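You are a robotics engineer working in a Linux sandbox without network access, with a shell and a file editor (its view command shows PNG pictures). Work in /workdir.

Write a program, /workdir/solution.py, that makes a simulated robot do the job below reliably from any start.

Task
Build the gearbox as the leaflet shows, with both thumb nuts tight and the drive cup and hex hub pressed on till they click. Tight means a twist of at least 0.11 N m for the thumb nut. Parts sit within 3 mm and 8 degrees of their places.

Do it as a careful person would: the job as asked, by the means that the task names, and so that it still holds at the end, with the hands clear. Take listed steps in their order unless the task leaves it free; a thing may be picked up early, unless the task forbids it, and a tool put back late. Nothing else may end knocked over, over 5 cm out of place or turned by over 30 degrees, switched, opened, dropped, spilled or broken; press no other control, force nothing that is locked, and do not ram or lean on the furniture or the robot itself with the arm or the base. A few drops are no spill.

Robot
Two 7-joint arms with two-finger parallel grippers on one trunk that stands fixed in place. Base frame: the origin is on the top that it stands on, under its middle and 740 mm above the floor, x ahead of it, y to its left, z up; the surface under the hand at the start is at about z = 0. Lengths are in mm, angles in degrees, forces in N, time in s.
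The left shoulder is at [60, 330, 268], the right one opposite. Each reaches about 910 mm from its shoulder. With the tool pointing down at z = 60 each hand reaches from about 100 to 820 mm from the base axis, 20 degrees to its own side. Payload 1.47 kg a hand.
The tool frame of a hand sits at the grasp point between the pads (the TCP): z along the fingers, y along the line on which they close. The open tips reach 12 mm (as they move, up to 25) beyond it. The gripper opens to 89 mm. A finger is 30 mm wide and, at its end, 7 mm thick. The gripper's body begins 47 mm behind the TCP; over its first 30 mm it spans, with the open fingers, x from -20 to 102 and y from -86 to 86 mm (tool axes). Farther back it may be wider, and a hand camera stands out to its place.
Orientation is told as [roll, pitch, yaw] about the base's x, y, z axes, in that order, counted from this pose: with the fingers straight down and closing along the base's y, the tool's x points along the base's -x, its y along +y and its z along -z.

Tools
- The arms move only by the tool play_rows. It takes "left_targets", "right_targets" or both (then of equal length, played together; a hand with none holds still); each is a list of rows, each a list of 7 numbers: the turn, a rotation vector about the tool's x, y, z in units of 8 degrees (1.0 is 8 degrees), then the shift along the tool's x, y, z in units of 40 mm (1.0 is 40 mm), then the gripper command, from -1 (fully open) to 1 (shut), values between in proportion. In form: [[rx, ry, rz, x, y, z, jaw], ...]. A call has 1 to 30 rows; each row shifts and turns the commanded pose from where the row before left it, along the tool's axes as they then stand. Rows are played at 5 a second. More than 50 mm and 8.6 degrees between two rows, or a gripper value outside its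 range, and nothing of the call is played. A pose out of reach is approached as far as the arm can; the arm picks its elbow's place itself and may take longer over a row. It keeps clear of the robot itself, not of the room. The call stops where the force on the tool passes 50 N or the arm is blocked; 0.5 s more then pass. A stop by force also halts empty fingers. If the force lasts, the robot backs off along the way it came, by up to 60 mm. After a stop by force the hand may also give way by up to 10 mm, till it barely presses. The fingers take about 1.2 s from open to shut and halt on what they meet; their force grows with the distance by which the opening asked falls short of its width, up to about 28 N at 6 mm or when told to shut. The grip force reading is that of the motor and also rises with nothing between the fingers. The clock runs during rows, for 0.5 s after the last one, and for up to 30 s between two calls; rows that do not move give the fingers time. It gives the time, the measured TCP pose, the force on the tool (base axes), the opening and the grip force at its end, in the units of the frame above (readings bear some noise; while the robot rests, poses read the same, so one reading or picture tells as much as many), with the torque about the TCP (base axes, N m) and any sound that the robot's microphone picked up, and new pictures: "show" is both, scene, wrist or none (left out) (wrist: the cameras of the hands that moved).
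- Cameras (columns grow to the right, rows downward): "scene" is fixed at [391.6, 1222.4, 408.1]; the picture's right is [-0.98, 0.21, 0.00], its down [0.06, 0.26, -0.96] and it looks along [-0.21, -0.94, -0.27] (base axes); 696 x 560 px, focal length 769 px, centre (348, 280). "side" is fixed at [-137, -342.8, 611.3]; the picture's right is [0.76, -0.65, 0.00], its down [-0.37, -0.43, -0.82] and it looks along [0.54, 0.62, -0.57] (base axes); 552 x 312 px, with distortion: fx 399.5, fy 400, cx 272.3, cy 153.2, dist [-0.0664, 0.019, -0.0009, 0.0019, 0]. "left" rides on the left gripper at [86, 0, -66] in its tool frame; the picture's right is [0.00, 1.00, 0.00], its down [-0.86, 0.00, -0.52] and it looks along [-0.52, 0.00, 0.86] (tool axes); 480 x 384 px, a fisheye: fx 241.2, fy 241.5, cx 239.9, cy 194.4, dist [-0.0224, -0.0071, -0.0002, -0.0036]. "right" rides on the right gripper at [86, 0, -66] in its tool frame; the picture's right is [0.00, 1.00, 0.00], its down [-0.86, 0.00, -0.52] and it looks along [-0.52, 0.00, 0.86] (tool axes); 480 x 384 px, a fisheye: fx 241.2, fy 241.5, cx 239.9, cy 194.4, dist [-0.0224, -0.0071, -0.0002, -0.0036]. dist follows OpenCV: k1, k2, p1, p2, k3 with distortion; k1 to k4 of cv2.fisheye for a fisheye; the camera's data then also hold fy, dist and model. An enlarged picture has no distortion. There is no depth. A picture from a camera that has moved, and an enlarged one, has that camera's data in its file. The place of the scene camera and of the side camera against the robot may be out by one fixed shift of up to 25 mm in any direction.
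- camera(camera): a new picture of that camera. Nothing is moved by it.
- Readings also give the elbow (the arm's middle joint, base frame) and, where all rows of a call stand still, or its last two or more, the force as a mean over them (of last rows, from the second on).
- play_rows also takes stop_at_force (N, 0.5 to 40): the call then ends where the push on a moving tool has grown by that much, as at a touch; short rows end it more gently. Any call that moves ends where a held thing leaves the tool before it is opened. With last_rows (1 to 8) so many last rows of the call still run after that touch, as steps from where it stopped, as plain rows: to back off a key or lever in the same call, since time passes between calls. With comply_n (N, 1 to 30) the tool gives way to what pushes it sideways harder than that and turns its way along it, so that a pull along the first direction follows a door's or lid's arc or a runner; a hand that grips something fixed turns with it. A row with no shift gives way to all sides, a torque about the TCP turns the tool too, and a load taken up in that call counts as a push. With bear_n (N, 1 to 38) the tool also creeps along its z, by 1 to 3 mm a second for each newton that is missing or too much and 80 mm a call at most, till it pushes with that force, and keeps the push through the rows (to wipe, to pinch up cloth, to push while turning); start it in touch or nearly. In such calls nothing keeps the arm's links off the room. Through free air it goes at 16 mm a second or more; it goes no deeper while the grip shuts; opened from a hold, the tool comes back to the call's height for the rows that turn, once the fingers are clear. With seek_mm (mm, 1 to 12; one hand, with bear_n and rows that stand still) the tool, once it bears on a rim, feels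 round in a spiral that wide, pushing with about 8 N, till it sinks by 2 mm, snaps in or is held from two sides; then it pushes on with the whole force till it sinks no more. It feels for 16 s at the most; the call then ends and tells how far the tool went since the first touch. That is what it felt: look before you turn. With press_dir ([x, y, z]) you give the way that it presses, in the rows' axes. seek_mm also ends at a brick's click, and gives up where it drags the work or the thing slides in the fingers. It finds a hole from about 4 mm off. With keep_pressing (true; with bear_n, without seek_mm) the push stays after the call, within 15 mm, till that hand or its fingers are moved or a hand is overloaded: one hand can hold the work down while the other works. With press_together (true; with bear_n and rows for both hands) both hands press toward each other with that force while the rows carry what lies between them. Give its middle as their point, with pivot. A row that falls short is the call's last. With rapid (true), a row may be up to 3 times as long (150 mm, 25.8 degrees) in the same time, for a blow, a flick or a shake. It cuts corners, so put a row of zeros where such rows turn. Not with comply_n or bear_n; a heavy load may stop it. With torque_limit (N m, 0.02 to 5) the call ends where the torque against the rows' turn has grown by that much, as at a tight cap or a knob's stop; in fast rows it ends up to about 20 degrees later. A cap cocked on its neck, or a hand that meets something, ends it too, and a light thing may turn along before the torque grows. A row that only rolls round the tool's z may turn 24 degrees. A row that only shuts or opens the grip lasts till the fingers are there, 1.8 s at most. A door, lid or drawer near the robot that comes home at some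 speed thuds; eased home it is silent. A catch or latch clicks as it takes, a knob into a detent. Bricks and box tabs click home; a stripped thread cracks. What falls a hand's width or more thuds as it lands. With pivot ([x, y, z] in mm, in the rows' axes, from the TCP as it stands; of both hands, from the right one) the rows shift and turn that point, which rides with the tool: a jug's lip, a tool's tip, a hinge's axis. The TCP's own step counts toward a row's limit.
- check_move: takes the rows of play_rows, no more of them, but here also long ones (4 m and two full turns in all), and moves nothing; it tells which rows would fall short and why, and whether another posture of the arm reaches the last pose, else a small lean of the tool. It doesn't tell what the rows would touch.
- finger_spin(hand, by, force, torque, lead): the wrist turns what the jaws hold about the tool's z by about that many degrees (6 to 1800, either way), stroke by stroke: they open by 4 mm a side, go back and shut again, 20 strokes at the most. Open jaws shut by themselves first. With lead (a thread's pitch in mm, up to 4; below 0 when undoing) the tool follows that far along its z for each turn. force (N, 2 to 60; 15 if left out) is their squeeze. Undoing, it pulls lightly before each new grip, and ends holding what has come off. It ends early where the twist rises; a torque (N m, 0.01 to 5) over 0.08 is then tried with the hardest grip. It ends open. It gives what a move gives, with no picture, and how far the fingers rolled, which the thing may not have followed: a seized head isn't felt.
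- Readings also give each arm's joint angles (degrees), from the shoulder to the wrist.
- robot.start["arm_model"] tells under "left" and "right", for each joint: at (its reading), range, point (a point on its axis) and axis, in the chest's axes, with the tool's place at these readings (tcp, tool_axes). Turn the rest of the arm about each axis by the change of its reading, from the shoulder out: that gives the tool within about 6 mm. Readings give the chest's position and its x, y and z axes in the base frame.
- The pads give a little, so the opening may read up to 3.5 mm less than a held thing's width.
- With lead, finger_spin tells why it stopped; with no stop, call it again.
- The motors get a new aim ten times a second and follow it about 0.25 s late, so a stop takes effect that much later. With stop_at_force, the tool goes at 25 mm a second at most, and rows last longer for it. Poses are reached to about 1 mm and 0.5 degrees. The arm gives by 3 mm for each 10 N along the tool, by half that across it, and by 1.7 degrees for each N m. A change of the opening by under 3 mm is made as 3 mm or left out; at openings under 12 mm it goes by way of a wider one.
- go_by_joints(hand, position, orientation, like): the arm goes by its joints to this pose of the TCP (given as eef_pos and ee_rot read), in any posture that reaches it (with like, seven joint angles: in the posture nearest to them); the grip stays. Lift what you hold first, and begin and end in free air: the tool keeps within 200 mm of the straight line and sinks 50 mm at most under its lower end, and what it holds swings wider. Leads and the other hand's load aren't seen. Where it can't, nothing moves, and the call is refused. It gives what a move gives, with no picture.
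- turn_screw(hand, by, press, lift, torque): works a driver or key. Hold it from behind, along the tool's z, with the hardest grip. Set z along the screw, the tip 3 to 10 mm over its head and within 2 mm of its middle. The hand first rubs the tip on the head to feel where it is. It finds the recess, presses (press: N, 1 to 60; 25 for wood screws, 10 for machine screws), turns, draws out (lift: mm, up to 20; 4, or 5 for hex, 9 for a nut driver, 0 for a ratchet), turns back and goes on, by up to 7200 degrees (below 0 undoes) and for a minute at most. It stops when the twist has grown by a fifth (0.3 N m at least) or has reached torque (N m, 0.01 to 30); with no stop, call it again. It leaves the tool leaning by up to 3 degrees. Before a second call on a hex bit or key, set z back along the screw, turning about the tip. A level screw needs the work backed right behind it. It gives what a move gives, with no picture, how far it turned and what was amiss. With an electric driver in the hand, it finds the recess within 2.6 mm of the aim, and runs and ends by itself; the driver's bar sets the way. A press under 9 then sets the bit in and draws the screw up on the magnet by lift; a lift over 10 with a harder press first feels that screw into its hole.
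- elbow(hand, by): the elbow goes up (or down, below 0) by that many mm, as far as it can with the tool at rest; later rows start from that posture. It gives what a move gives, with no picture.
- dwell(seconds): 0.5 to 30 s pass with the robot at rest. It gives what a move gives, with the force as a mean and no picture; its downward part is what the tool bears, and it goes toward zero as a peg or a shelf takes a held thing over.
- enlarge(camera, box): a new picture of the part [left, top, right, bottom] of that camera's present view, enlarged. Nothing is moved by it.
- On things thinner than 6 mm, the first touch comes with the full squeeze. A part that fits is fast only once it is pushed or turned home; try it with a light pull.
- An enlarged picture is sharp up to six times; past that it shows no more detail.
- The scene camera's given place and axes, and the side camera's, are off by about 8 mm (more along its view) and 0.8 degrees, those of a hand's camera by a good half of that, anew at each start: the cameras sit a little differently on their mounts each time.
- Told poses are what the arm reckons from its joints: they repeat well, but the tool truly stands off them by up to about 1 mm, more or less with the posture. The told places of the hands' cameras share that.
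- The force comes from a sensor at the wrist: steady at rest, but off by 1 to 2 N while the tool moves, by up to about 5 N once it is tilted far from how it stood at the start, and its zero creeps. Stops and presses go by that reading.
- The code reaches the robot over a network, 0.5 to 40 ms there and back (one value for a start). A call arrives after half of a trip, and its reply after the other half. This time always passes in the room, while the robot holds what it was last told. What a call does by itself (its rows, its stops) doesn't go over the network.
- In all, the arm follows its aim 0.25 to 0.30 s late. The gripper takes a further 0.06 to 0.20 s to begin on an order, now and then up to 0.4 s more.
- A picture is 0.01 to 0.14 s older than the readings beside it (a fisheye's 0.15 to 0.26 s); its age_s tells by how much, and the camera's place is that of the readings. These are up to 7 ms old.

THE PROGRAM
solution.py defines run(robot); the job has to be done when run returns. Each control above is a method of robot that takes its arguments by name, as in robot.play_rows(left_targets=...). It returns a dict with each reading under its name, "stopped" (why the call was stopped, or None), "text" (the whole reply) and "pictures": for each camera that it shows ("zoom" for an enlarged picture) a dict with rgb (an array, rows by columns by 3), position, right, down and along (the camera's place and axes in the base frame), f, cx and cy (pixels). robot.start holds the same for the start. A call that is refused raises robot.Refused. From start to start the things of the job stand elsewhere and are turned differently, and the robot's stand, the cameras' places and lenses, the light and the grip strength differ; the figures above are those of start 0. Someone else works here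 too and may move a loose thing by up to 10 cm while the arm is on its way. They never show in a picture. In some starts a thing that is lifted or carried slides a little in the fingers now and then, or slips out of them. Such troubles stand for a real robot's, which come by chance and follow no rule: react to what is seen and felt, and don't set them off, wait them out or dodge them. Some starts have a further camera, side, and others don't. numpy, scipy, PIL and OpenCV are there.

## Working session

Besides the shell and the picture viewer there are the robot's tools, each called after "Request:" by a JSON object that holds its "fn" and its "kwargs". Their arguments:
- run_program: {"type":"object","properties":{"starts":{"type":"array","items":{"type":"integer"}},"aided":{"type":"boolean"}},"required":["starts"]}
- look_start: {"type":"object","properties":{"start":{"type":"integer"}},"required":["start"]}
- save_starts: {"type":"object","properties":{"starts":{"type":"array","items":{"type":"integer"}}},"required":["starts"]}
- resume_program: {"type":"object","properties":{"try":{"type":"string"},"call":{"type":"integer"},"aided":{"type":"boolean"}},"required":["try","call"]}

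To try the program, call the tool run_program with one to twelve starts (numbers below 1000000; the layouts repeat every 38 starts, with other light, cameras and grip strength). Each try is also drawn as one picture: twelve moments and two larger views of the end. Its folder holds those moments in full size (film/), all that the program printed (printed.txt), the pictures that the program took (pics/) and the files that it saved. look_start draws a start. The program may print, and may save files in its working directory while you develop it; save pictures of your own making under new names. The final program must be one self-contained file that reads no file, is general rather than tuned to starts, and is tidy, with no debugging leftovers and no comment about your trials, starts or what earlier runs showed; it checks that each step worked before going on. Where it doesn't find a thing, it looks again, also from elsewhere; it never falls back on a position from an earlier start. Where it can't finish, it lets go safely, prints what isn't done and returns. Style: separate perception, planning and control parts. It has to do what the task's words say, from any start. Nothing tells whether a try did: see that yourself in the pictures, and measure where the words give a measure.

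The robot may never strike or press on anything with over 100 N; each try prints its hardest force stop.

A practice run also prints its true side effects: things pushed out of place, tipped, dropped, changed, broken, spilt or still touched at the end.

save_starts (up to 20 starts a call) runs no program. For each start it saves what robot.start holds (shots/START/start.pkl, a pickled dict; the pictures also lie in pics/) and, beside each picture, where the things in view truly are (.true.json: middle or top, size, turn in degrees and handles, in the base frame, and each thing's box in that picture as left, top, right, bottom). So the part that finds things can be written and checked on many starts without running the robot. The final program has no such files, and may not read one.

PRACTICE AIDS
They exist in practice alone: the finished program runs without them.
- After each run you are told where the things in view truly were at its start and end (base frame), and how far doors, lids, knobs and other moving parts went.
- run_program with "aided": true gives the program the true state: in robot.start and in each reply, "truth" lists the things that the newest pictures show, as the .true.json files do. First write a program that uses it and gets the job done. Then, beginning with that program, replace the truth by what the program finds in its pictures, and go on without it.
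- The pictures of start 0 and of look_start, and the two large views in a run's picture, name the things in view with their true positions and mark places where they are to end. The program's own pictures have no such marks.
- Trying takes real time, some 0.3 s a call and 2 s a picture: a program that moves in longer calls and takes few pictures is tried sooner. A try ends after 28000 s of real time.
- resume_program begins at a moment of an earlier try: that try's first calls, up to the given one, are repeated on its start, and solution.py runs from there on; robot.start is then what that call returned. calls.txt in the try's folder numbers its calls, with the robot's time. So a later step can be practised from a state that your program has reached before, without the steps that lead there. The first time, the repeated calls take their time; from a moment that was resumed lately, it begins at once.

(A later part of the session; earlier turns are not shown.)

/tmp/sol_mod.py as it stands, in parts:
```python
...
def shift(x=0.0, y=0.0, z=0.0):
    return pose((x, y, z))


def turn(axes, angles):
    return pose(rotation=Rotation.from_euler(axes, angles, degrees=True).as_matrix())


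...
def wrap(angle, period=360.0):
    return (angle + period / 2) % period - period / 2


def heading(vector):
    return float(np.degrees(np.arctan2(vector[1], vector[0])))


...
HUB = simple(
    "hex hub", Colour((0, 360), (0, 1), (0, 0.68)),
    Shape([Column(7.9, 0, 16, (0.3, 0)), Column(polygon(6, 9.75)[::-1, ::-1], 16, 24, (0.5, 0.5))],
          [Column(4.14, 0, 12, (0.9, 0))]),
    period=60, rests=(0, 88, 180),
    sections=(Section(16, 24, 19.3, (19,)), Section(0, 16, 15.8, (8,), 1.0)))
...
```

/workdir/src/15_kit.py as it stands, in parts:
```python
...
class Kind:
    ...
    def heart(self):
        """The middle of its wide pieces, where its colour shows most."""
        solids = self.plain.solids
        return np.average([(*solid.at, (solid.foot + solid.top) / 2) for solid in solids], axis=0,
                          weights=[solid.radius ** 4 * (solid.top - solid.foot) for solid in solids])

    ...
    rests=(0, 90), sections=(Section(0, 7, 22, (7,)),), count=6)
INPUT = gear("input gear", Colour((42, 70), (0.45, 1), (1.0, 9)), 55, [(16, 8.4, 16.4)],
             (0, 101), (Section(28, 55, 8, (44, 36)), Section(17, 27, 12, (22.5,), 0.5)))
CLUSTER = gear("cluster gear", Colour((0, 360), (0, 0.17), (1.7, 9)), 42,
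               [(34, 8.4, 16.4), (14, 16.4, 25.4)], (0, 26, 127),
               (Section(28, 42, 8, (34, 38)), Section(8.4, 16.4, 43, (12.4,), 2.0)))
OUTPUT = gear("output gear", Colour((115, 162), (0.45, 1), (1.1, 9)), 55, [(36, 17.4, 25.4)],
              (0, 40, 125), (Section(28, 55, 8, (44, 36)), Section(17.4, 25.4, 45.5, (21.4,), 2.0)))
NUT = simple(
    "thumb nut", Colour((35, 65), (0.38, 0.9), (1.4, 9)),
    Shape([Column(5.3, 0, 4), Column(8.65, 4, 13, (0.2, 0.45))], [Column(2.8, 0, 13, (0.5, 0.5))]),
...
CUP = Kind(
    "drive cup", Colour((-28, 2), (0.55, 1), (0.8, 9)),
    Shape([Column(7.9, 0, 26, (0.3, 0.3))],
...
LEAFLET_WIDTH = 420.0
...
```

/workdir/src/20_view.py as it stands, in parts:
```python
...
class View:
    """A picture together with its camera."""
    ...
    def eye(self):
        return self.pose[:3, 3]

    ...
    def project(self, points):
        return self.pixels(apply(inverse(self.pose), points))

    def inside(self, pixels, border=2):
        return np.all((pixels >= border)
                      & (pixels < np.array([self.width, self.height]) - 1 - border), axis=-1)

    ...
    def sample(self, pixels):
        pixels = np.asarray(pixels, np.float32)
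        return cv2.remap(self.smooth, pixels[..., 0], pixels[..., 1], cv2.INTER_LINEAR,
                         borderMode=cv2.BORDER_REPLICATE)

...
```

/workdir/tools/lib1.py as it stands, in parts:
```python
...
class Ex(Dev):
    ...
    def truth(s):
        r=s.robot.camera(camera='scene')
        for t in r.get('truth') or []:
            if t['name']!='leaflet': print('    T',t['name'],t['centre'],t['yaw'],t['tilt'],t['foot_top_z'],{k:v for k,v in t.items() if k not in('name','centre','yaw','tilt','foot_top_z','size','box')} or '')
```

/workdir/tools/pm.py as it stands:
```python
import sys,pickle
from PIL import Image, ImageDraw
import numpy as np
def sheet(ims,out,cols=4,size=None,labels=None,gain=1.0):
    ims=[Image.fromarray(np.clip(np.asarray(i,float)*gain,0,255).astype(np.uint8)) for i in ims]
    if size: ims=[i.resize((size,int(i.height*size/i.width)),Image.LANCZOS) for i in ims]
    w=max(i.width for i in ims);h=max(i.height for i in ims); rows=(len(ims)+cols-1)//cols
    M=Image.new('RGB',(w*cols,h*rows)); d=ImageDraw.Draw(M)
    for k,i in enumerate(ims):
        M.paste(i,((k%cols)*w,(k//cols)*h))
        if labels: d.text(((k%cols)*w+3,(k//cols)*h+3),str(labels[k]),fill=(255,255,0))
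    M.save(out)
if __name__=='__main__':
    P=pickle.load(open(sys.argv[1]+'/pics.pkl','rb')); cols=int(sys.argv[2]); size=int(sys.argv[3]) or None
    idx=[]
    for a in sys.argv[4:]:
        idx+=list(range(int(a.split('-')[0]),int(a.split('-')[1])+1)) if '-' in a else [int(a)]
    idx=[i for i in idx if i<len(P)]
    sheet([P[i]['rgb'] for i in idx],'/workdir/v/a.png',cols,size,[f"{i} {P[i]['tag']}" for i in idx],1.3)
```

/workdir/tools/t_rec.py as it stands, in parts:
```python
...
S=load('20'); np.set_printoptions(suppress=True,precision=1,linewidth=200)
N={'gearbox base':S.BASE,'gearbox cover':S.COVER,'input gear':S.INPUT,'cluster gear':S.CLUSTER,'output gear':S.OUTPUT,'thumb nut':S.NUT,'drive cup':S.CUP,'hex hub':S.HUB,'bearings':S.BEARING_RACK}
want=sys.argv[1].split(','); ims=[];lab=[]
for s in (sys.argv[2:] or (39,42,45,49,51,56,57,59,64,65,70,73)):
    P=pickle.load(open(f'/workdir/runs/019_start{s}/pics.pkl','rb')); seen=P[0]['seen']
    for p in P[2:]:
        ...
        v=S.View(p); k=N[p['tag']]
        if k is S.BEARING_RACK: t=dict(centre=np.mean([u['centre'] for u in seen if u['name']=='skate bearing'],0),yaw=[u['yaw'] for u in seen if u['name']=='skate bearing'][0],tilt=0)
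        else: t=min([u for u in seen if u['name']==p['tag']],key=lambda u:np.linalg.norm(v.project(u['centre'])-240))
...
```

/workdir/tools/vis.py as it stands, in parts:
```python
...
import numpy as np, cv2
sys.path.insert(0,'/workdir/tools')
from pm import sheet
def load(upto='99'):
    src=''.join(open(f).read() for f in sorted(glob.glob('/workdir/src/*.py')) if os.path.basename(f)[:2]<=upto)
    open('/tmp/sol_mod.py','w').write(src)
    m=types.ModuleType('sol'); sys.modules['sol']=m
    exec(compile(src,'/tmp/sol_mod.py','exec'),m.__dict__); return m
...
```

```bash
cd /workdir; cat > src/25_chart.py <<'E'
class Chart:
    """A wide picture laid flat on the bench, where things are spotted by their colour."""
    CELL = 2.0

    def __init__(self, view):
        self.eye = view.eye
        x, y = np.meshgrid(np.arange(-90, 660, self.CELL), self.eye[1] + np.arange(-520, 520, self.CELL),
                           indexing="ij")
        self.points = np.dstack([x, y, 0 * x])
        pixels = view.project(self.points)
        rgb = view.sample(pixels)
        self.seen = view.inside(pixels) & (np.linalg.norm(pixels - view.centre, axis=2) < view.focal[0])
        self.hue, self.saturation, value = cv2.split(cv2.cvtColor(rgb / 255, cv2.COLOR_RGB2HSV))
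        bench = self.seen & (x > 60) & (x < 430)
        usual = np.median(value[bench if bench.any() else self.seen])
        coarse = np.where(self.seen & (x < 440), value, usual)[::8, ::8].clip(0.6 * usual, 2 * usual)
        around = cv2.resize(ndimage.median_filter(coarse, 15), value.shape[::-1])
        self.brightness = value / np.maximum(around, 0.02)

    def likeness(self, colour):
        def within(values, bounds, softness):
            return np.clip(1 + np.minimum(values - bounds[0], bounds[1] - values) / softness, 0, 1)

        middle = np.mean(colour.hue)
        return (self.seen * within(middle + wrap(self.hue - middle), colour.hue, 10)
                * within(self.saturation, colour.saturation, 0.1)
                * within(self.brightness, colour.brightness, 0.25))

    def spots(self, kind):
        """Points of the bench behind which a thing of this kind may show; the likeliest come first."""
        likeness = self.likeness(kind.colour).astype(np.float32)
        radius = max(solid.radius for solid in kind.plain.solids) / self.CELL
        patch = (cv2.GaussianBlur(likeness, (0, 0), 0.55 * radius)
                 - cv2.GaussianBlur(likeness, (0, 0), 1.4 * radius))
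        peaks = (patch == ndimage.maximum_filter(patch, int(2 * radius) + 1)) & (patch > 0.07)
        return self.points[peaks][np.argsort(-patch[peaks])]

    def leaflets(self):
        """The poses of the leaflets, from the straight edges at which they stand on the bench."""
        back = int(np.searchsorted(self.points[:, 0, 0], 410))
        paper = ndimage.binary_opening(self.likeness(PAPER)[back:] > 0.5, np.ones((3, 5)))
        columns = np.flatnonzero(paper.any(axis=0))
        front = self.points[back + paper.argmax(axis=0)[columns], columns, :2]
        poses = []
        while len(front) * self.CELL > 160:
            runs = []
            for slope in np.tan(np.radians(np.arange(-12, 12.5, 0.75))):
                offsets = front[:, 0] - slope * front[:, 1]
                near = np.abs(offsets - offsets[:, None]) < 3
                line = front[near[near.sum(axis=1).argmax()]]
                runs += np.split(line, np.flatnonzero(np.diff(line[:, 1]) > 150) + 1)
            edge = max(runs, key=len)
            if len(edge) * self.CELL < 160:
                break
            near, far = sorted(edge[[0, -1], 1], key=lambda y: abs(y - self.eye[1]))
            middle = near + np.sign(far - near) * max(LEAFLET_WIDTH, abs(far - near)) / 2
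            slope, offset = np.polyfit(edge[:, 1], edge[:, 0], 1)
            poses.append(shift(offset + slope * middle, middle)
                         @ turn("xz", (90, -np.degrees(np.arctan(slope)))))
            front = front[np.abs(front[:, 1] - middle) > LEAFLET_WIDTH / 2 + 10]
        return poses


def on_ray(eye, point, height):
    """Where the line of sight through a point passes this height."""
    return eye + (point - eye) * (height - eye[2]) / (point[2] - eye[2])


E
sed -i 's/^ORANGE = Colour(.*/&\nPAPER = Colour((0, 360), (0, 0.2), (1.8, 99))/' src/15_kit.py
cat > tools/t_spot.py <<'E'
import sys,time; sys.path.insert(0,'/workdir/tools')
from vis import *
S=load('25'); np.set_printoptions(suppress=True,precision=1,linewidth=200)
N={'gearbox base':S.BASE,'gearbox cover':S.COVER,'input gear':S.INPUT,'cluster gear':S.CLUSTER,'output gear':S.OUTPUT,'thumb nut':S.NUT,'drive cup':S.CUP,'hex hub':S.HUB,'skate bearing':S.BEARING}
ims=[];lab=[]
for f in sorted(glob.glob('/workdir/runs/019_*'))+sorted(glob.glob('/workdir/runs/011_*')):
    P=[p for p in pickle.load(open(f+'/pics.pkl','rb')) if p['tag']=='wide']
    seen=[]
    for p in P:
        for t in p['truth']:
            if not any(u['name']==t['name'] and u['centre']==t['centre'] for u in seen): seen.append(t)
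    t0=time.time(); C=[S.Chart(S.View(p)) for p in P]; out=''
    for n,k in N.items():
        SP=[c.spots(k) for c in C]; r=[]
        for t in seen:
            if t['name']!=n: continue
            i=0 if t['centre'][1]>0 else 1; z=t['foot_top_z'][0]+(k.heart[2] if t['tilt']<45 else 8)
            d=np.array([np.linalg.norm(S.on_ray(C[i].eye,s,z)[:2]-t['centre'][:2]) for s in SP[i]]+[999])
            r.append(f'{d.argmin()}' if d.min()<17+k.shape.size/6 else 'X')
        out+=f' {k.name[:4]}:'+','.join(r)
    L=[[(*q[:2,3].round(),round(S.heading(q[:3,0]))) for q in c.leaflets()] for c in C]
    print(f[-11:],out,'|',str(L).replace('np.float64',''),[(t['centre'][0]-96,t['centre'][1],t['yaw']+90) for t in seen if t['name']=='leaflet'])
E
python tools/t_spot.py | tr -d '()' | sed 's/\.0//g'
```

```text
019_start39  base:0 cove:0 inpu:0 clus:X outp:0 thum:0,X driv:0 hex :39 bear:1,5,3,0,2,4 | [[], [538, 102, 1]] []
019_start42  base:0 cove:0 inpu:0 clus:5 outp:0 thum:1,0 driv:2 hex :28 bear:1,3,5,2,4,0 | [[526, 750, 0], [536, -8, 1]] []
019_start45  base:5 cove:0 inpu:0 clus:1 outp:0 thum:0,1 driv:0 hex :7 bear:2,1,0,4,3,5 | [[], [516, -351, 2]] []
019_start49  base:3 cove:0 inpu:1 clus:2 outp:0 thum:1,0 driv:0 hex :8 bear:4,5,0,1,3,2 | [[], [511, -387, -7]] []
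019_start51  base:1 cove:0 inpu:1 clus:0 outp:0 thum:0,X driv:0 hex :2 bear:4,1,0,3,5,2 | [[], []] []
019_start56  base:0 cove:0 inpu:3 clus:0 outp:0 thum:1,0 driv:1 hex :8 bear:5,3,0,4,2,1 | [[], []] []
019_start57  base:0 cove:0 inpu:2 clus:0 outp:0 thum:0,1 driv:1 hex :68 bear:0,2,4,3,1,5 | [[], [504, -176, 3]] []
019_start59  base:0 cove:0 inpu:3 clus:0 outp:0 thum:1,0 driv:1 hex :2 bear:4,3,1,5,2,0 | [[], []] []
019_start64  base:1 cove:0 inpu:0 clus:0 outp:0 thum:0,2 driv:1 hex :7 bear:2,5,1,4,3,0 | [[538, 580, 0], []] []
019_start65  base:0 cove:0 inpu:0 clus:5 outp:0 thum:1,0 driv:3 hex :38 bear:1,3,0,5,4,2 | [[], [521, -361, -4]] []
019_start70  base:0 cove:0 inpu:0 clus:5 outp:0 thum:1,0 driv:0 hex :0 bear:4,5,3,0,2,1 | [[526, 745, 0], [523, 8, 4]] []
019_start73  base:0 cove:0 inpu:0 clus:13 outp:0 thum:0,1 driv:0 hex :16 bear:2,5,1,3,4,0 | [[524, 756, 1], [498, 5, 3]] []
/011_start0  base:1 cove:0 inpu:3 clus:0 outp:0 thum:0,0 driv:2 hex :33 bear:0,8,3,2,5,4 | [[522, 228, 3], [522, 232, 3]] [522, 232, 3]
/011_start1  base:2 cove:0 inpu:0 clus:X outp:0 thum:0,3 driv:0 hex :34 bear:1,5,0,3,2,4 | [[], [538, 104, 1]] []
011_start12  base:0 cove:0 inpu:2 clus:3 outp:0 thum:0,1 driv:2 hex :11 bear:1,5,3,0,4,6 | [[521, 546, 1], [528, -238, 1]] []
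011_start16  base:1 cove:0 inpu:0 clus:0 outp:0 thum:4,1 driv:2 hex :27 bear:3,2,1,5,4,0 | [[520, 237, -2], [459, -820, 0]] []
/011_start2  base:1 cove:0 inpu:2 clus:0 outp:0 thum:0,1 driv:0 hex :10 bear:5,3,2,4,1,0 | [[], [505, -263, 0]] [500, -270, 0]
011_start22  base:X cove:0 inpu:1 clus:0 outp:0 thum:1,0 driv:0 hex :84 bear:1,2,0,4,5,3 | [[528, 376, 1], [529, 194, 1]] []
011_start25  base:0 cove:0 inpu:2 clus:0 outp:0 thum:0,0 driv:0 hex :3 bear:4,5,1,3,2,0 | [[], [507, 70, -6]] []
/011_start3  base:1 cove:0 inpu:0 clus:0 outp:0 thum:0,1 driv:1 hex :7 bear:0,4,2,3,5,1 | [[442, 28, -1, 430, 738, 0], [432, 37, -1]] [433, 34, -1]
011_start31  base:1 cove:0 inpu:1 clus:1 outp:0 thum:0,0 driv:1 hex :14 bear:0,2,1,3,5,4 | [[529, 284, -2], [458, -822, 0]] []
011_start36  base:1 cove:0 inpu:2 clus:0 outp:0 thum:1,0 driv:0 hex :4 bear:2,5,1,3,4,0 | [[], [477, -156, 0]] [483, -162, 0]
011_start37  base:1 cove:0 inpu:1 clus:0 outp:0 thum:0,1 driv:0 hex :31 bear:5,4,0,3,1,2 | [[], [455, -75, 1]] [458, -81, 1]
/011_start5  base:1 cove:0 inpu:0 clus:0 outp:0 thum:0,1 driv:1 hex :28 bear:4,2,1,3,6,4 | [[533, 539, 0], [519, -212, -1]] [523, -220, 0]
```

```bash
cd /workdir; cat > /tmp/t.py <<'E'
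import sys,time; sys.path.insert(0,'/workdir/tools')
from vis import *
S=load('25'); ims=[];lab=[]
for s,i in ((51,0),(59,1),(57,0),(39,1)):
    p=pickle.load(open(f'/workdir/runs/019_start{s}/pics.pkl','rb'))[i]; v=S.View(p); c=S.Chart(v)
    rgb=v.sample(v.project(c.points))*c.seen[...,None]
    ims+=[rgb[::-1,::-1]*1.3,np.dstack([c.likeness(S.PAPER)*255]*3)[::-1,::-1],np.dstack([c.likeness(S.HUB.colour)*255]*3)[::-1,::-1]]; lab+=[s]*3
sheet(ims,'/workdir/v/a.png',3,None,lab)
E
python /tmp/t.py
```

```text
(no output)
```

View /workdir/v/a.png

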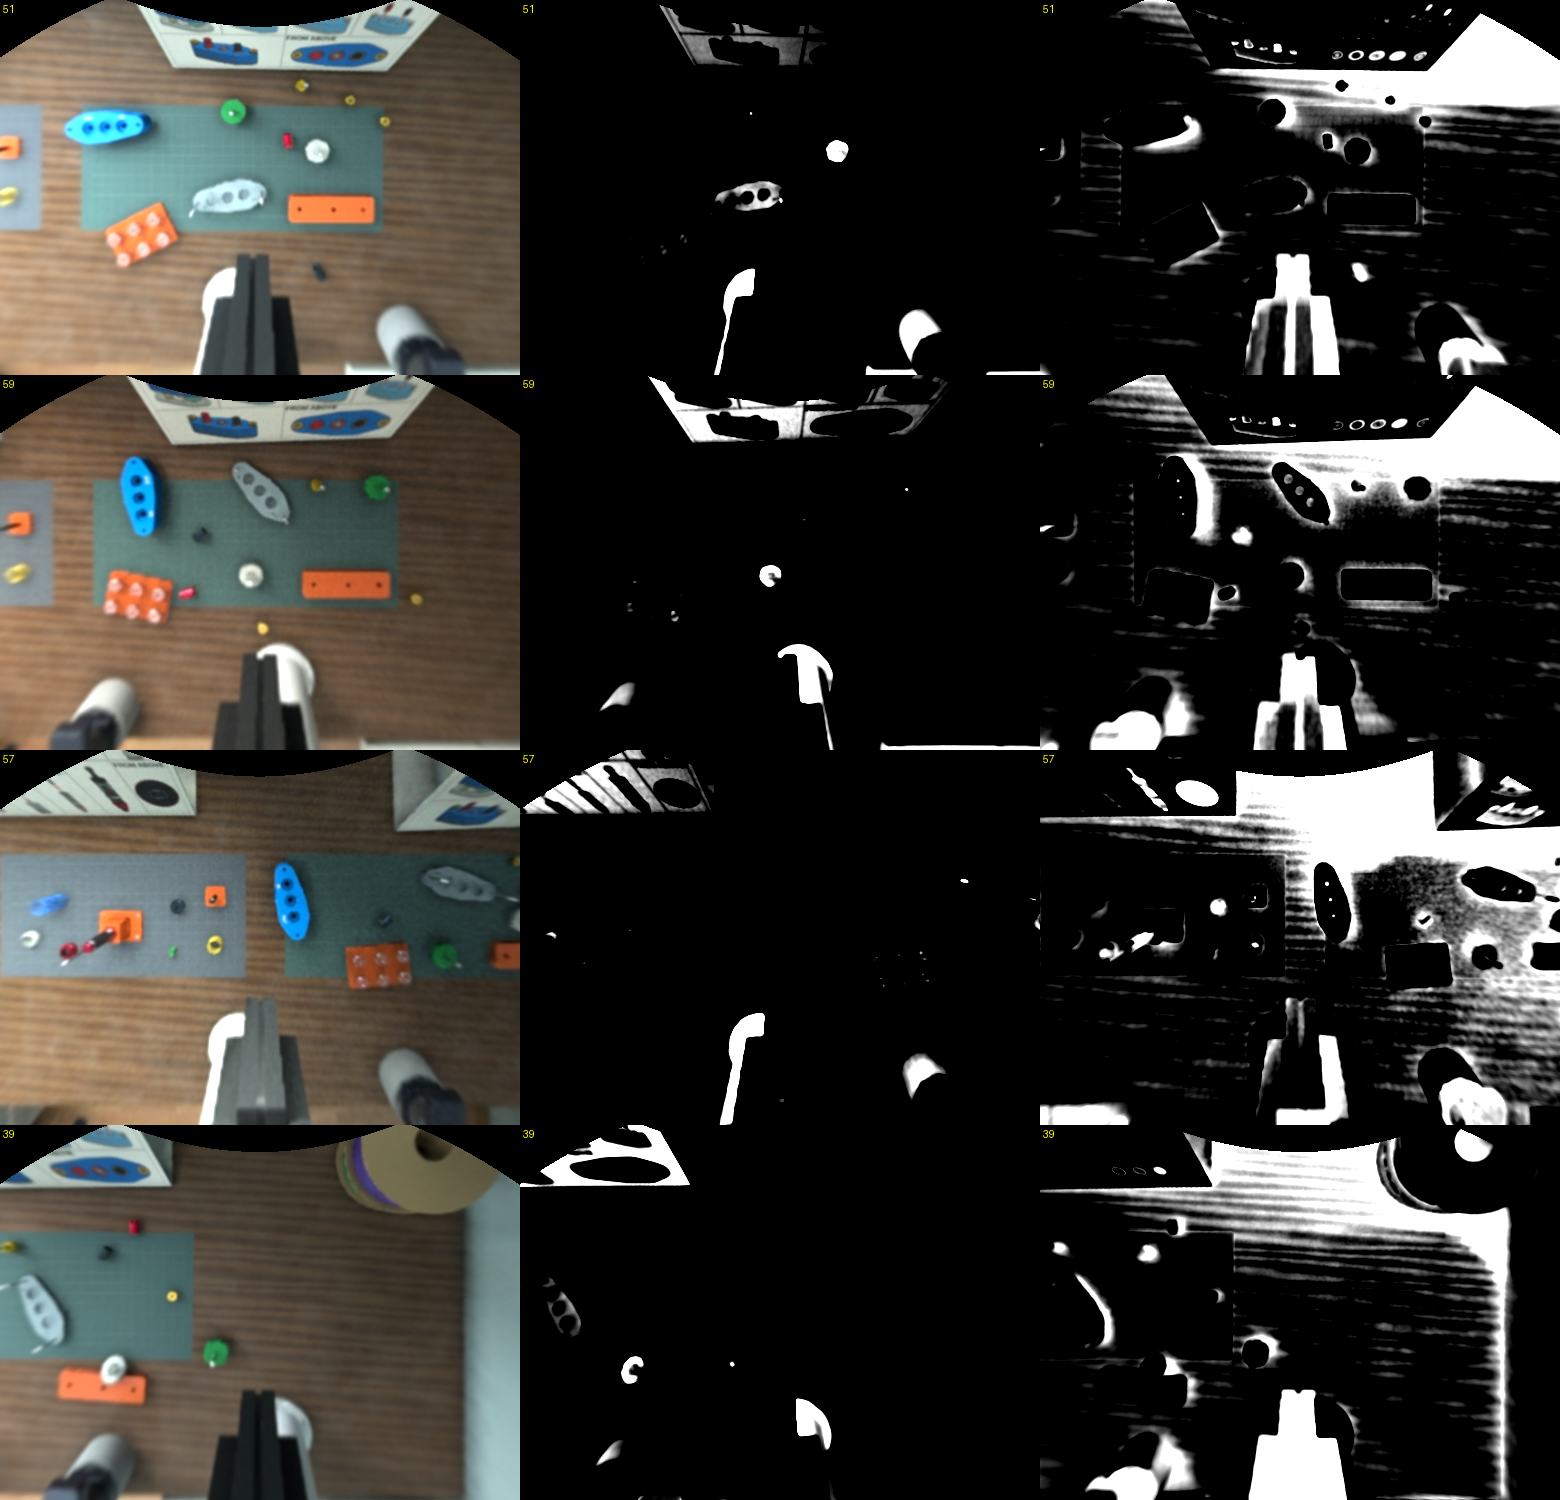

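```bash
cd /workdir && ls -la . src tools && wc -l src/*.py && cat src/00_head.py src/10_solids.py
```

```text
.:
total 76
drwxr-xr-x 10 agent agent  4096 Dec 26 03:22 .
drwxr-xr-x 22 root  root   4096 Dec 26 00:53 ..
drwxr-xr-x  3 agent agent  4096 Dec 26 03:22 old
drwxr-xr-x  2 agent agent  4096 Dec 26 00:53 pics
drwxr-xr-x 41 agent agent  4096 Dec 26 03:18 runs
drwxr-xr-x 40 agent agent  4096 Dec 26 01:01 shots
-rw-r--r--  1 agent agent 31333 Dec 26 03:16 solution.py
drwxr-xr-x  2 agent agent  4096 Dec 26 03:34 src
drwxr-xr-x  3 agent agent  4096 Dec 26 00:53 start0
drwxr-xr-x  2 agent agent  4096 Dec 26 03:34 tools
drwxr-xr-x  2 agent agent  4096 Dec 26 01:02 v

src:
total 52
drwxr-xr-x  2 agent agent  4096 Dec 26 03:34 .
drwxr-xr-x 10 agent agent  4096 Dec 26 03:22 ..
-rw-r--r--  1 agent agent  2951 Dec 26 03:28 00_head.py
-rw-r--r--  1 agent agent  9807 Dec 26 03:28 10_solids.py
-rw-r--r--  1 agent agent  7484 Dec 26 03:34 15_kit.py
-rw-r--r--  1 agent agent 10591 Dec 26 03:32 20_view.py
-rw-r--r--  1 agent agent  3620 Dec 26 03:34 25_chart.py
-rw-r--r--  1 agent agent  3611 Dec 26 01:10 40_kin.py

tools:
total 68
drwxr-xr-x  2 agent agent 4096 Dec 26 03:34 .
drwxr-xr-x 10 agent agent 4096 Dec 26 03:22 ..
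-rw-r--r--  1 agent agent  125 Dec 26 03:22 b.sh
-rw-r--r--  1 agent agent  896 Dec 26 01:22 d1.pkl
-rw-r--r--  1 agent agent 4231 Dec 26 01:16 dimfit.py
-rw-r--r--  1 agent agent 3957 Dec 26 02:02 exp_main.py
-rw-r--r--  1 agent agent  367 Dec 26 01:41 lay.py
-rw-r--r--  1 agent agent 4448 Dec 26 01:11 lib0.py
-rw-r--r--  1 agent agent 2906 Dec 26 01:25 lib1.py
-rw-r--r--  1 agent agent  775 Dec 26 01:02 mont.py
-rw-r--r--  1 agent agent 1056 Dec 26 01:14 pm.py
-rw-r--r--  1 agent agent 2807 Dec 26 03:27 t_dim.py
-rw-r--r--  1 agent agent 1872 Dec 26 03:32 t_rec.py
-rw-r--r--  1 agent agent 1437 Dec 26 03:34 t_spot.py
-rw-r--r--  1 agent agent 1357 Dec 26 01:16 vis.py
  107 src/00_head.py
  205 src/10_solids.py
  171 src/15_kit.py
  217 src/20_view.py
   68 src/25_chart.py
   71 src/40_kin.py
  839 total
"""Assembles the gearbox of the leaflet with a two-armed robot.

The file has five parts: geometry, the kit's shapes, perception, planning and control, and
ends with the job itself. Lengths are in mm, angles in degrees, forces in N.
"""
import itertools
import re
from dataclasses import dataclass, field, replace
from functools import cached_property, reduce

import cv2
import numpy as np
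from scipy import ndimage
from scipy.optimize import least_squares
from scipy.spatial.transform import Rotation

HANDS = ("left", "right")
UP = np.array([0.0, 0.0, 1.0])


class Failed(Exception):
    """A step did not work; the message tells what was seen or felt."""


# ======================================================================================
# Geometry: poses are 4 x 4 matrices
# ======================================================================================

def pose(position=(0, 0, 0), rotation=None):
    matrix = np.eye(4)
    matrix[:3, 3] = position
    if rotation is not None:
        matrix[:3, :3] = rotation
    return matrix


def shift(x=0.0, y=0.0, z=0.0):
    return pose((x, y, z))


def turn(axes, angles):
    return pose(rotation=Rotation.from_euler(axes, angles, degrees=True).as_matrix())


def nudge(six):
    """The pose given by a shift and a rotation vector."""
    return pose(six[:3], Rotation.from_rotvec(six[3:], degrees=True).as_matrix())


def six_of(matrix):
    return np.r_[matrix[:3, 3], Rotation.from_matrix(matrix[:3, :3]).as_rotvec(degrees=True)]


def inverse(matrix):
    rotation = matrix[:3, :3].T
    return pose(-rotation @ matrix[:3, 3], rotation)


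def apply(matrix, points):
    return np.asarray(points, float) @ matrix[:3, :3].T + matrix[:3, 3]


def unit(vectors):
    vectors = np.asarray(vectors, float)
    return vectors / np.maximum(np.linalg.norm(vectors, axis=-1, keepdims=True), 1e-12)


def distance(a, b):
    return float(np.linalg.norm(np.subtract(a, b)))


def wrap(angle, period=360.0):
    return (angle + period / 2) % period - period / 2


def heading(vector):
    return float(np.degrees(np.arctan2(vector[1], vector[0])))


def angle_between(a, b):
    return float(np.degrees(np.arccos(np.clip(unit(a) @ unit(b), -1, 1))))


def tilt_of(matrix):
    return angle_between(matrix[:3, 2], UP)


def turn_onto(a, b):
    """The smallest rotation matrix that takes direction a to direction b."""
    axis = np.cross(a, b)
    if np.linalg.norm(axis) < 1e-9:
        axis = np.cross(a, (0.6, 0.8, 0.0))
    return Rotation.from_rotvec(unit(axis) * angle_between(a, b), degrees=True).as_matrix()


TOOL_DOWN = pose(rotation=np.diag([-1.0, 1.0, -1.0]))


def tool_pose(position, orientation):
    """The tool's pose from a position and the roll, pitch and yaw that the robot tells."""
    return pose(position) @ turn("xyz", orientation) @ TOOL_DOWN


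def orientation_of(tool):
    return Rotation.from_matrix((tool @ TOOL_DOWN)[:3, :3]).as_euler("xyz", degrees=True)


# ======================================================================================
# The kit: shapes, colours, and the order of assembly
# ======================================================================================

class Column:
    """An upright solid, round or with any outline, with bevels at its foot and its top.

    As a hole, its bevels flare outward. Unless it is drawn, its edges are not looked for.
    """

    def __init__(self, section, foot, top, bevels=(0.0, 0.0), at=(0.0, 0.0), drawn=True):
        self.foot, self.top, self.bevels, self.drawn = foot, top, bevels, drawn
        self.at = np.array(at, float)
        self.corners = None if np.isscalar(section) else np.array(section, float)
        self.radius = float(section if self.corners is None else np.hypot(*self.corners.T).max())

    @cached_property
    def table(self):
        """The signed distance to the outline on a grid, the grid's half size and its cell."""
        half = np.abs(self.corners).max(axis=0) + 2
        cell = max(0.1, half.max() / 500)
        grid = np.zeros((2 * half[::-1] / cell).astype(int) + 2, np.uint8)
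        cv2.fillPoly(grid, [np.round((self.corners + half) / cell * 16).astype(np.int32)], 1, shift=4)
        inside = cv2.distanceTransform(grid, cv2.DIST_L2, 5)
        outside = cv2.distanceTransform(1 - grid, cv2.DIST_L2, 5)
        return (inside - outside - grid) * cell, half, cell

    def inset(self, points):
        """How far these points lie inside the section."""
        x, y = points[..., 0] - self.at[0], points[..., 1] - self.at[1]
        if self.corners is None:
            return self.radius - np.sqrt(x * x + y * y)
        table, half, cell = self.table
        near_x, near_y = np.clip(x, -half[0], half[0]), np.clip(y, -half[1], half[1])
        inset = table[((near_y + half[1]) / cell + 0.5).astype(int),
                      ((near_x + half[0]) / cell + 0.5).astype(int)]
        return np.sign(inset) * np.sqrt(inset ** 2 + (x - near_x) ** 2 + (y - near_y) ** 2)

    def depth(self, points, hole=False):
        """How far these points lie inside the column."""
        inset = self.inset(points)
        ends = []
        for bevel, within in zip(self.bevels, (points[..., 2] - self.foot, self.top - points[..., 2])):
            if hole and bevel:
                inset = np.maximum(inset, (inset + bevel - within) * 0.7)
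                within = within + 1.0
            elif bevel:
                within = np.minimum(within, (inset + within - bevel) * 0.7)
            ends.append(within)
        return np.minimum(inset, np.minimum(*ends))

    def gap(self, points):
        """How far these points lie from the column; negative inside."""
        beside = -self.inset(points)
        beyond = np.maximum(self.foot - points[..., 2], points[..., 2] - self.top)
        return (np.sqrt(np.maximum(beside, 0) ** 2 + np.maximum(beyond, 0) ** 2)
                + np.minimum(np.maximum(beside, beyond), 0))

    def rim(self, height, inward=0.0, spacing=0.8):
        """Points round the section at this height, with their tangents."""
        if self.corners is None:
            outward = polygon(max(24, int(2 * np.pi * self.radius / spacing)), 1.0)
            xy = outward * self.radius
        else:
            sides = np.roll(self.corners, -1, axis=0) - self.corners
            counts = np.maximum(1, np.linalg.norm(sides, axis=1) / (1.5 * spacing)).astype(int)
            side = np.repeat(np.arange(len(sides)), counts)
            share = np.concatenate([(np.arange(n) + 0.5) / n for n in counts])
            xy = self.corners[side] + sides[side] * share[:, None]
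            outward = unit(sides[side, ::-1] * (1, -1))
        xy = xy + self.at - inward * outward
        return np.c_[xy, np.full(len(xy), height), -outward[:, 1], outward[:, 0], 0 * xy[:, 0]]

    def edges(self, hole=False):
        rims = []
        for end, bevel, way in zip((self.foot, self.top), self.bevels, (1, -1)):
            rims.append(self.rim(end, -bevel if hole else bevel))
            if bevel >= 0.7:
                rims.append(self.rim(end + way * bevel))
        return np.vstack(rims)

    def contours(self, eye):
        """Points on the two lines along which the wall turns away from the eye."""
        toward = eye[:2] - self.at
        away = np.hypot(*toward)
        if away < 1.05 * self.radius or not self.drawn:
            return np.empty((0, 6))
        if self.corners is None:
            angles = np.arctan2(toward[1], toward[0]) + np.arccos(self.radius / away) * np.array([-1, 1])
            sides = self.radius * np.c_[np.cos(angles), np.sin(angles)]
        else:
            bearing = self.corners @ (toward[1], -toward[0]) / ((toward - self.corners) @ toward)
            sides = self.corners[[bearing.argmin(), bearing.argmax()]]
        spacing = 0.7 / max(away / distance(eye, np.r_[self.at, self.top]), 0.3)
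        return np.vstack([upright_line(self.at + side, self.foot + self.bevels[0] + 0.4,
                                       self.top - self.bevels[1], spacing) for side in sides])


class Shape:
    """A part as columns less holes, in its own frame, with z up as it is built in."""

    def __init__(self, solids, holes=(), marks=()):
        self.solids, self.holes, self.marks = solids, holes, marks
        self.hull = np.vstack([solid.rim(z, spacing=3.0)[:, :3] for solid in solids
                               for z in (solid.foot, solid.top)])
        self.middle = (self.hull.min(axis=0) + self.hull.max(axis=0)) / 2
        self.size = float(np.linalg.norm(self.hull - self.middle, axis=1).max())

    @cached_property
    def edges(self):
        edges = np.vstack([solid.edges() for solid in self.solids if solid.drawn]
                          + [hole.edges(hole=True) for hole in self.holes] + list(self.marks))
        return edges[np.abs(self.depth(edges[:, :3])) < 0.4]

    def depth(self, points):
        """How far these points lie inside the part; negative outside."""
        depth = reduce(np.maximum, [solid.depth(points) for solid in self.solids])
        return reduce(np.minimum, [-hole.depth(points, hole=True) for hole in self.holes], depth)

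    def gap(self, points):
        """How far these points lie from the part, its holes taken as filled."""
        return reduce(np.minimum, [solid.gap(points) for solid in self.solids])

    def hides(self, points, eye, margin=-0.08):
        """Which of these points the part hides from the eye."""
        way = unit(eye - points)
        closest = np.sum((self.middle - points) * way, axis=1)
        passes = np.linalg.norm(points + way * np.maximum(closest, 0)[:, None] - self.middle,
                                axis=1) < self.size + 1
        hidden = np.zeros(len(points), bool)
        steps = np.r_[0.35, 0.7, 1.2, 2, 3, np.arange(4.5, 2 * self.size, max(2, self.size / 25))]
        first = np.maximum(closest[passes] - self.size, 0)
        samples = points[passes, None] + way[passes, None] * (first[:, None] + steps)[..., None]
        hidden[passes] = (self.depth(samples) > -margin).any(axis=1)
        return hidden

    def seen_edges(self, eye, every=1):
        """The edge points, with tangents, that show from the eye."""
        edges = np.vstack([self.edges] + [solid.contours(eye) for solid in self.solids])[::every]
        return edges[~self.hides(edges[:, :3], eye)]


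class Stack(Shape):
    """Upright parts built together. A member is a shape, its offset, and whether it is drawn."""

    def __init__(self, members):
        self.members = members
        super().__init__([Column(solid.radius if solid.corners is None else solid.corners,
                                 solid.foot + at[2], solid.top + at[2], at=solid.at + at[:2])
                          for shape, at, _ in members for solid in shape.solids])

    def hides(self, points, eye, margin=-0.08):
        return np.any([shape.hides(points - at, eye - at, margin) for shape, at, _ in self.members],
                      axis=0)

    def seen_edges(self, eye, every=1):
        seen = []
        for member in (member for member in self.members if member[2]):
            edges = member[0].seen_edges(eye - member[1], every) + np.r_[member[1], 0, 0, 0]
            for shape, at, _ in (other for other in self.members if other is not member):
                edges = edges[~shape.hides(edges[:, :3] - at, eye - at)]
            seen.append(edges)
        return np.vstack(seen)


def ring(radius, height):
    return Column(radius, height, height).rim(height)


def upright_line(xy, foot, top, spacing=0.7):
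    heights = np.arange(foot, top, spacing)
    line = np.tile([*xy, 0, 0, 0, 1.0], (len(heights), 1))
    line[:, 2] = heights
    return line


def polygon(sides, radius):
    angles = np.arange(sides) * 2 * np.pi / sides
    return np.c_[radius * np.cos(angles), radius * np.sin(angles)]


def box(x, y):
    return np.array([(-x, -y), (x, -y), (x, y), (-x, y)], float)


def hull_of(circles):
    """The outline drawn tight round circles (x, y, radius)."""
    points = np.vstack([polygon(48, radius) + (x, y) for x, y, radius in circles])
    return cv2.convexHull(points.astype(np.float32))[:, 0]


def rounded_box(x, y, radius):
    return hull_of([(*corner, radius) for corner in box(x - radius, y - radius)])


def toothed(teeth, module=1.25):
    """A gear's outline, with one tooth on the x axis."""
    pitch = teeth * module / 2
    flank = [(pitch - 1.25 * module, 0.9), (pitch, 0.72), (pitch + 0.95 * module, 0.3)]
    tooth = [(r, -w) for r, w in flank] + [(r, w) for r, w in flank[::-1]]
    polar = np.array([(r, 2 * np.pi * k / teeth + w * module / r)
                      for k in range(teeth) for r, w in tooth])
    return polar[:, :1] * np.c_[np.cos(polar[:, 1]), np.sin(polar[:, 1])]
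```

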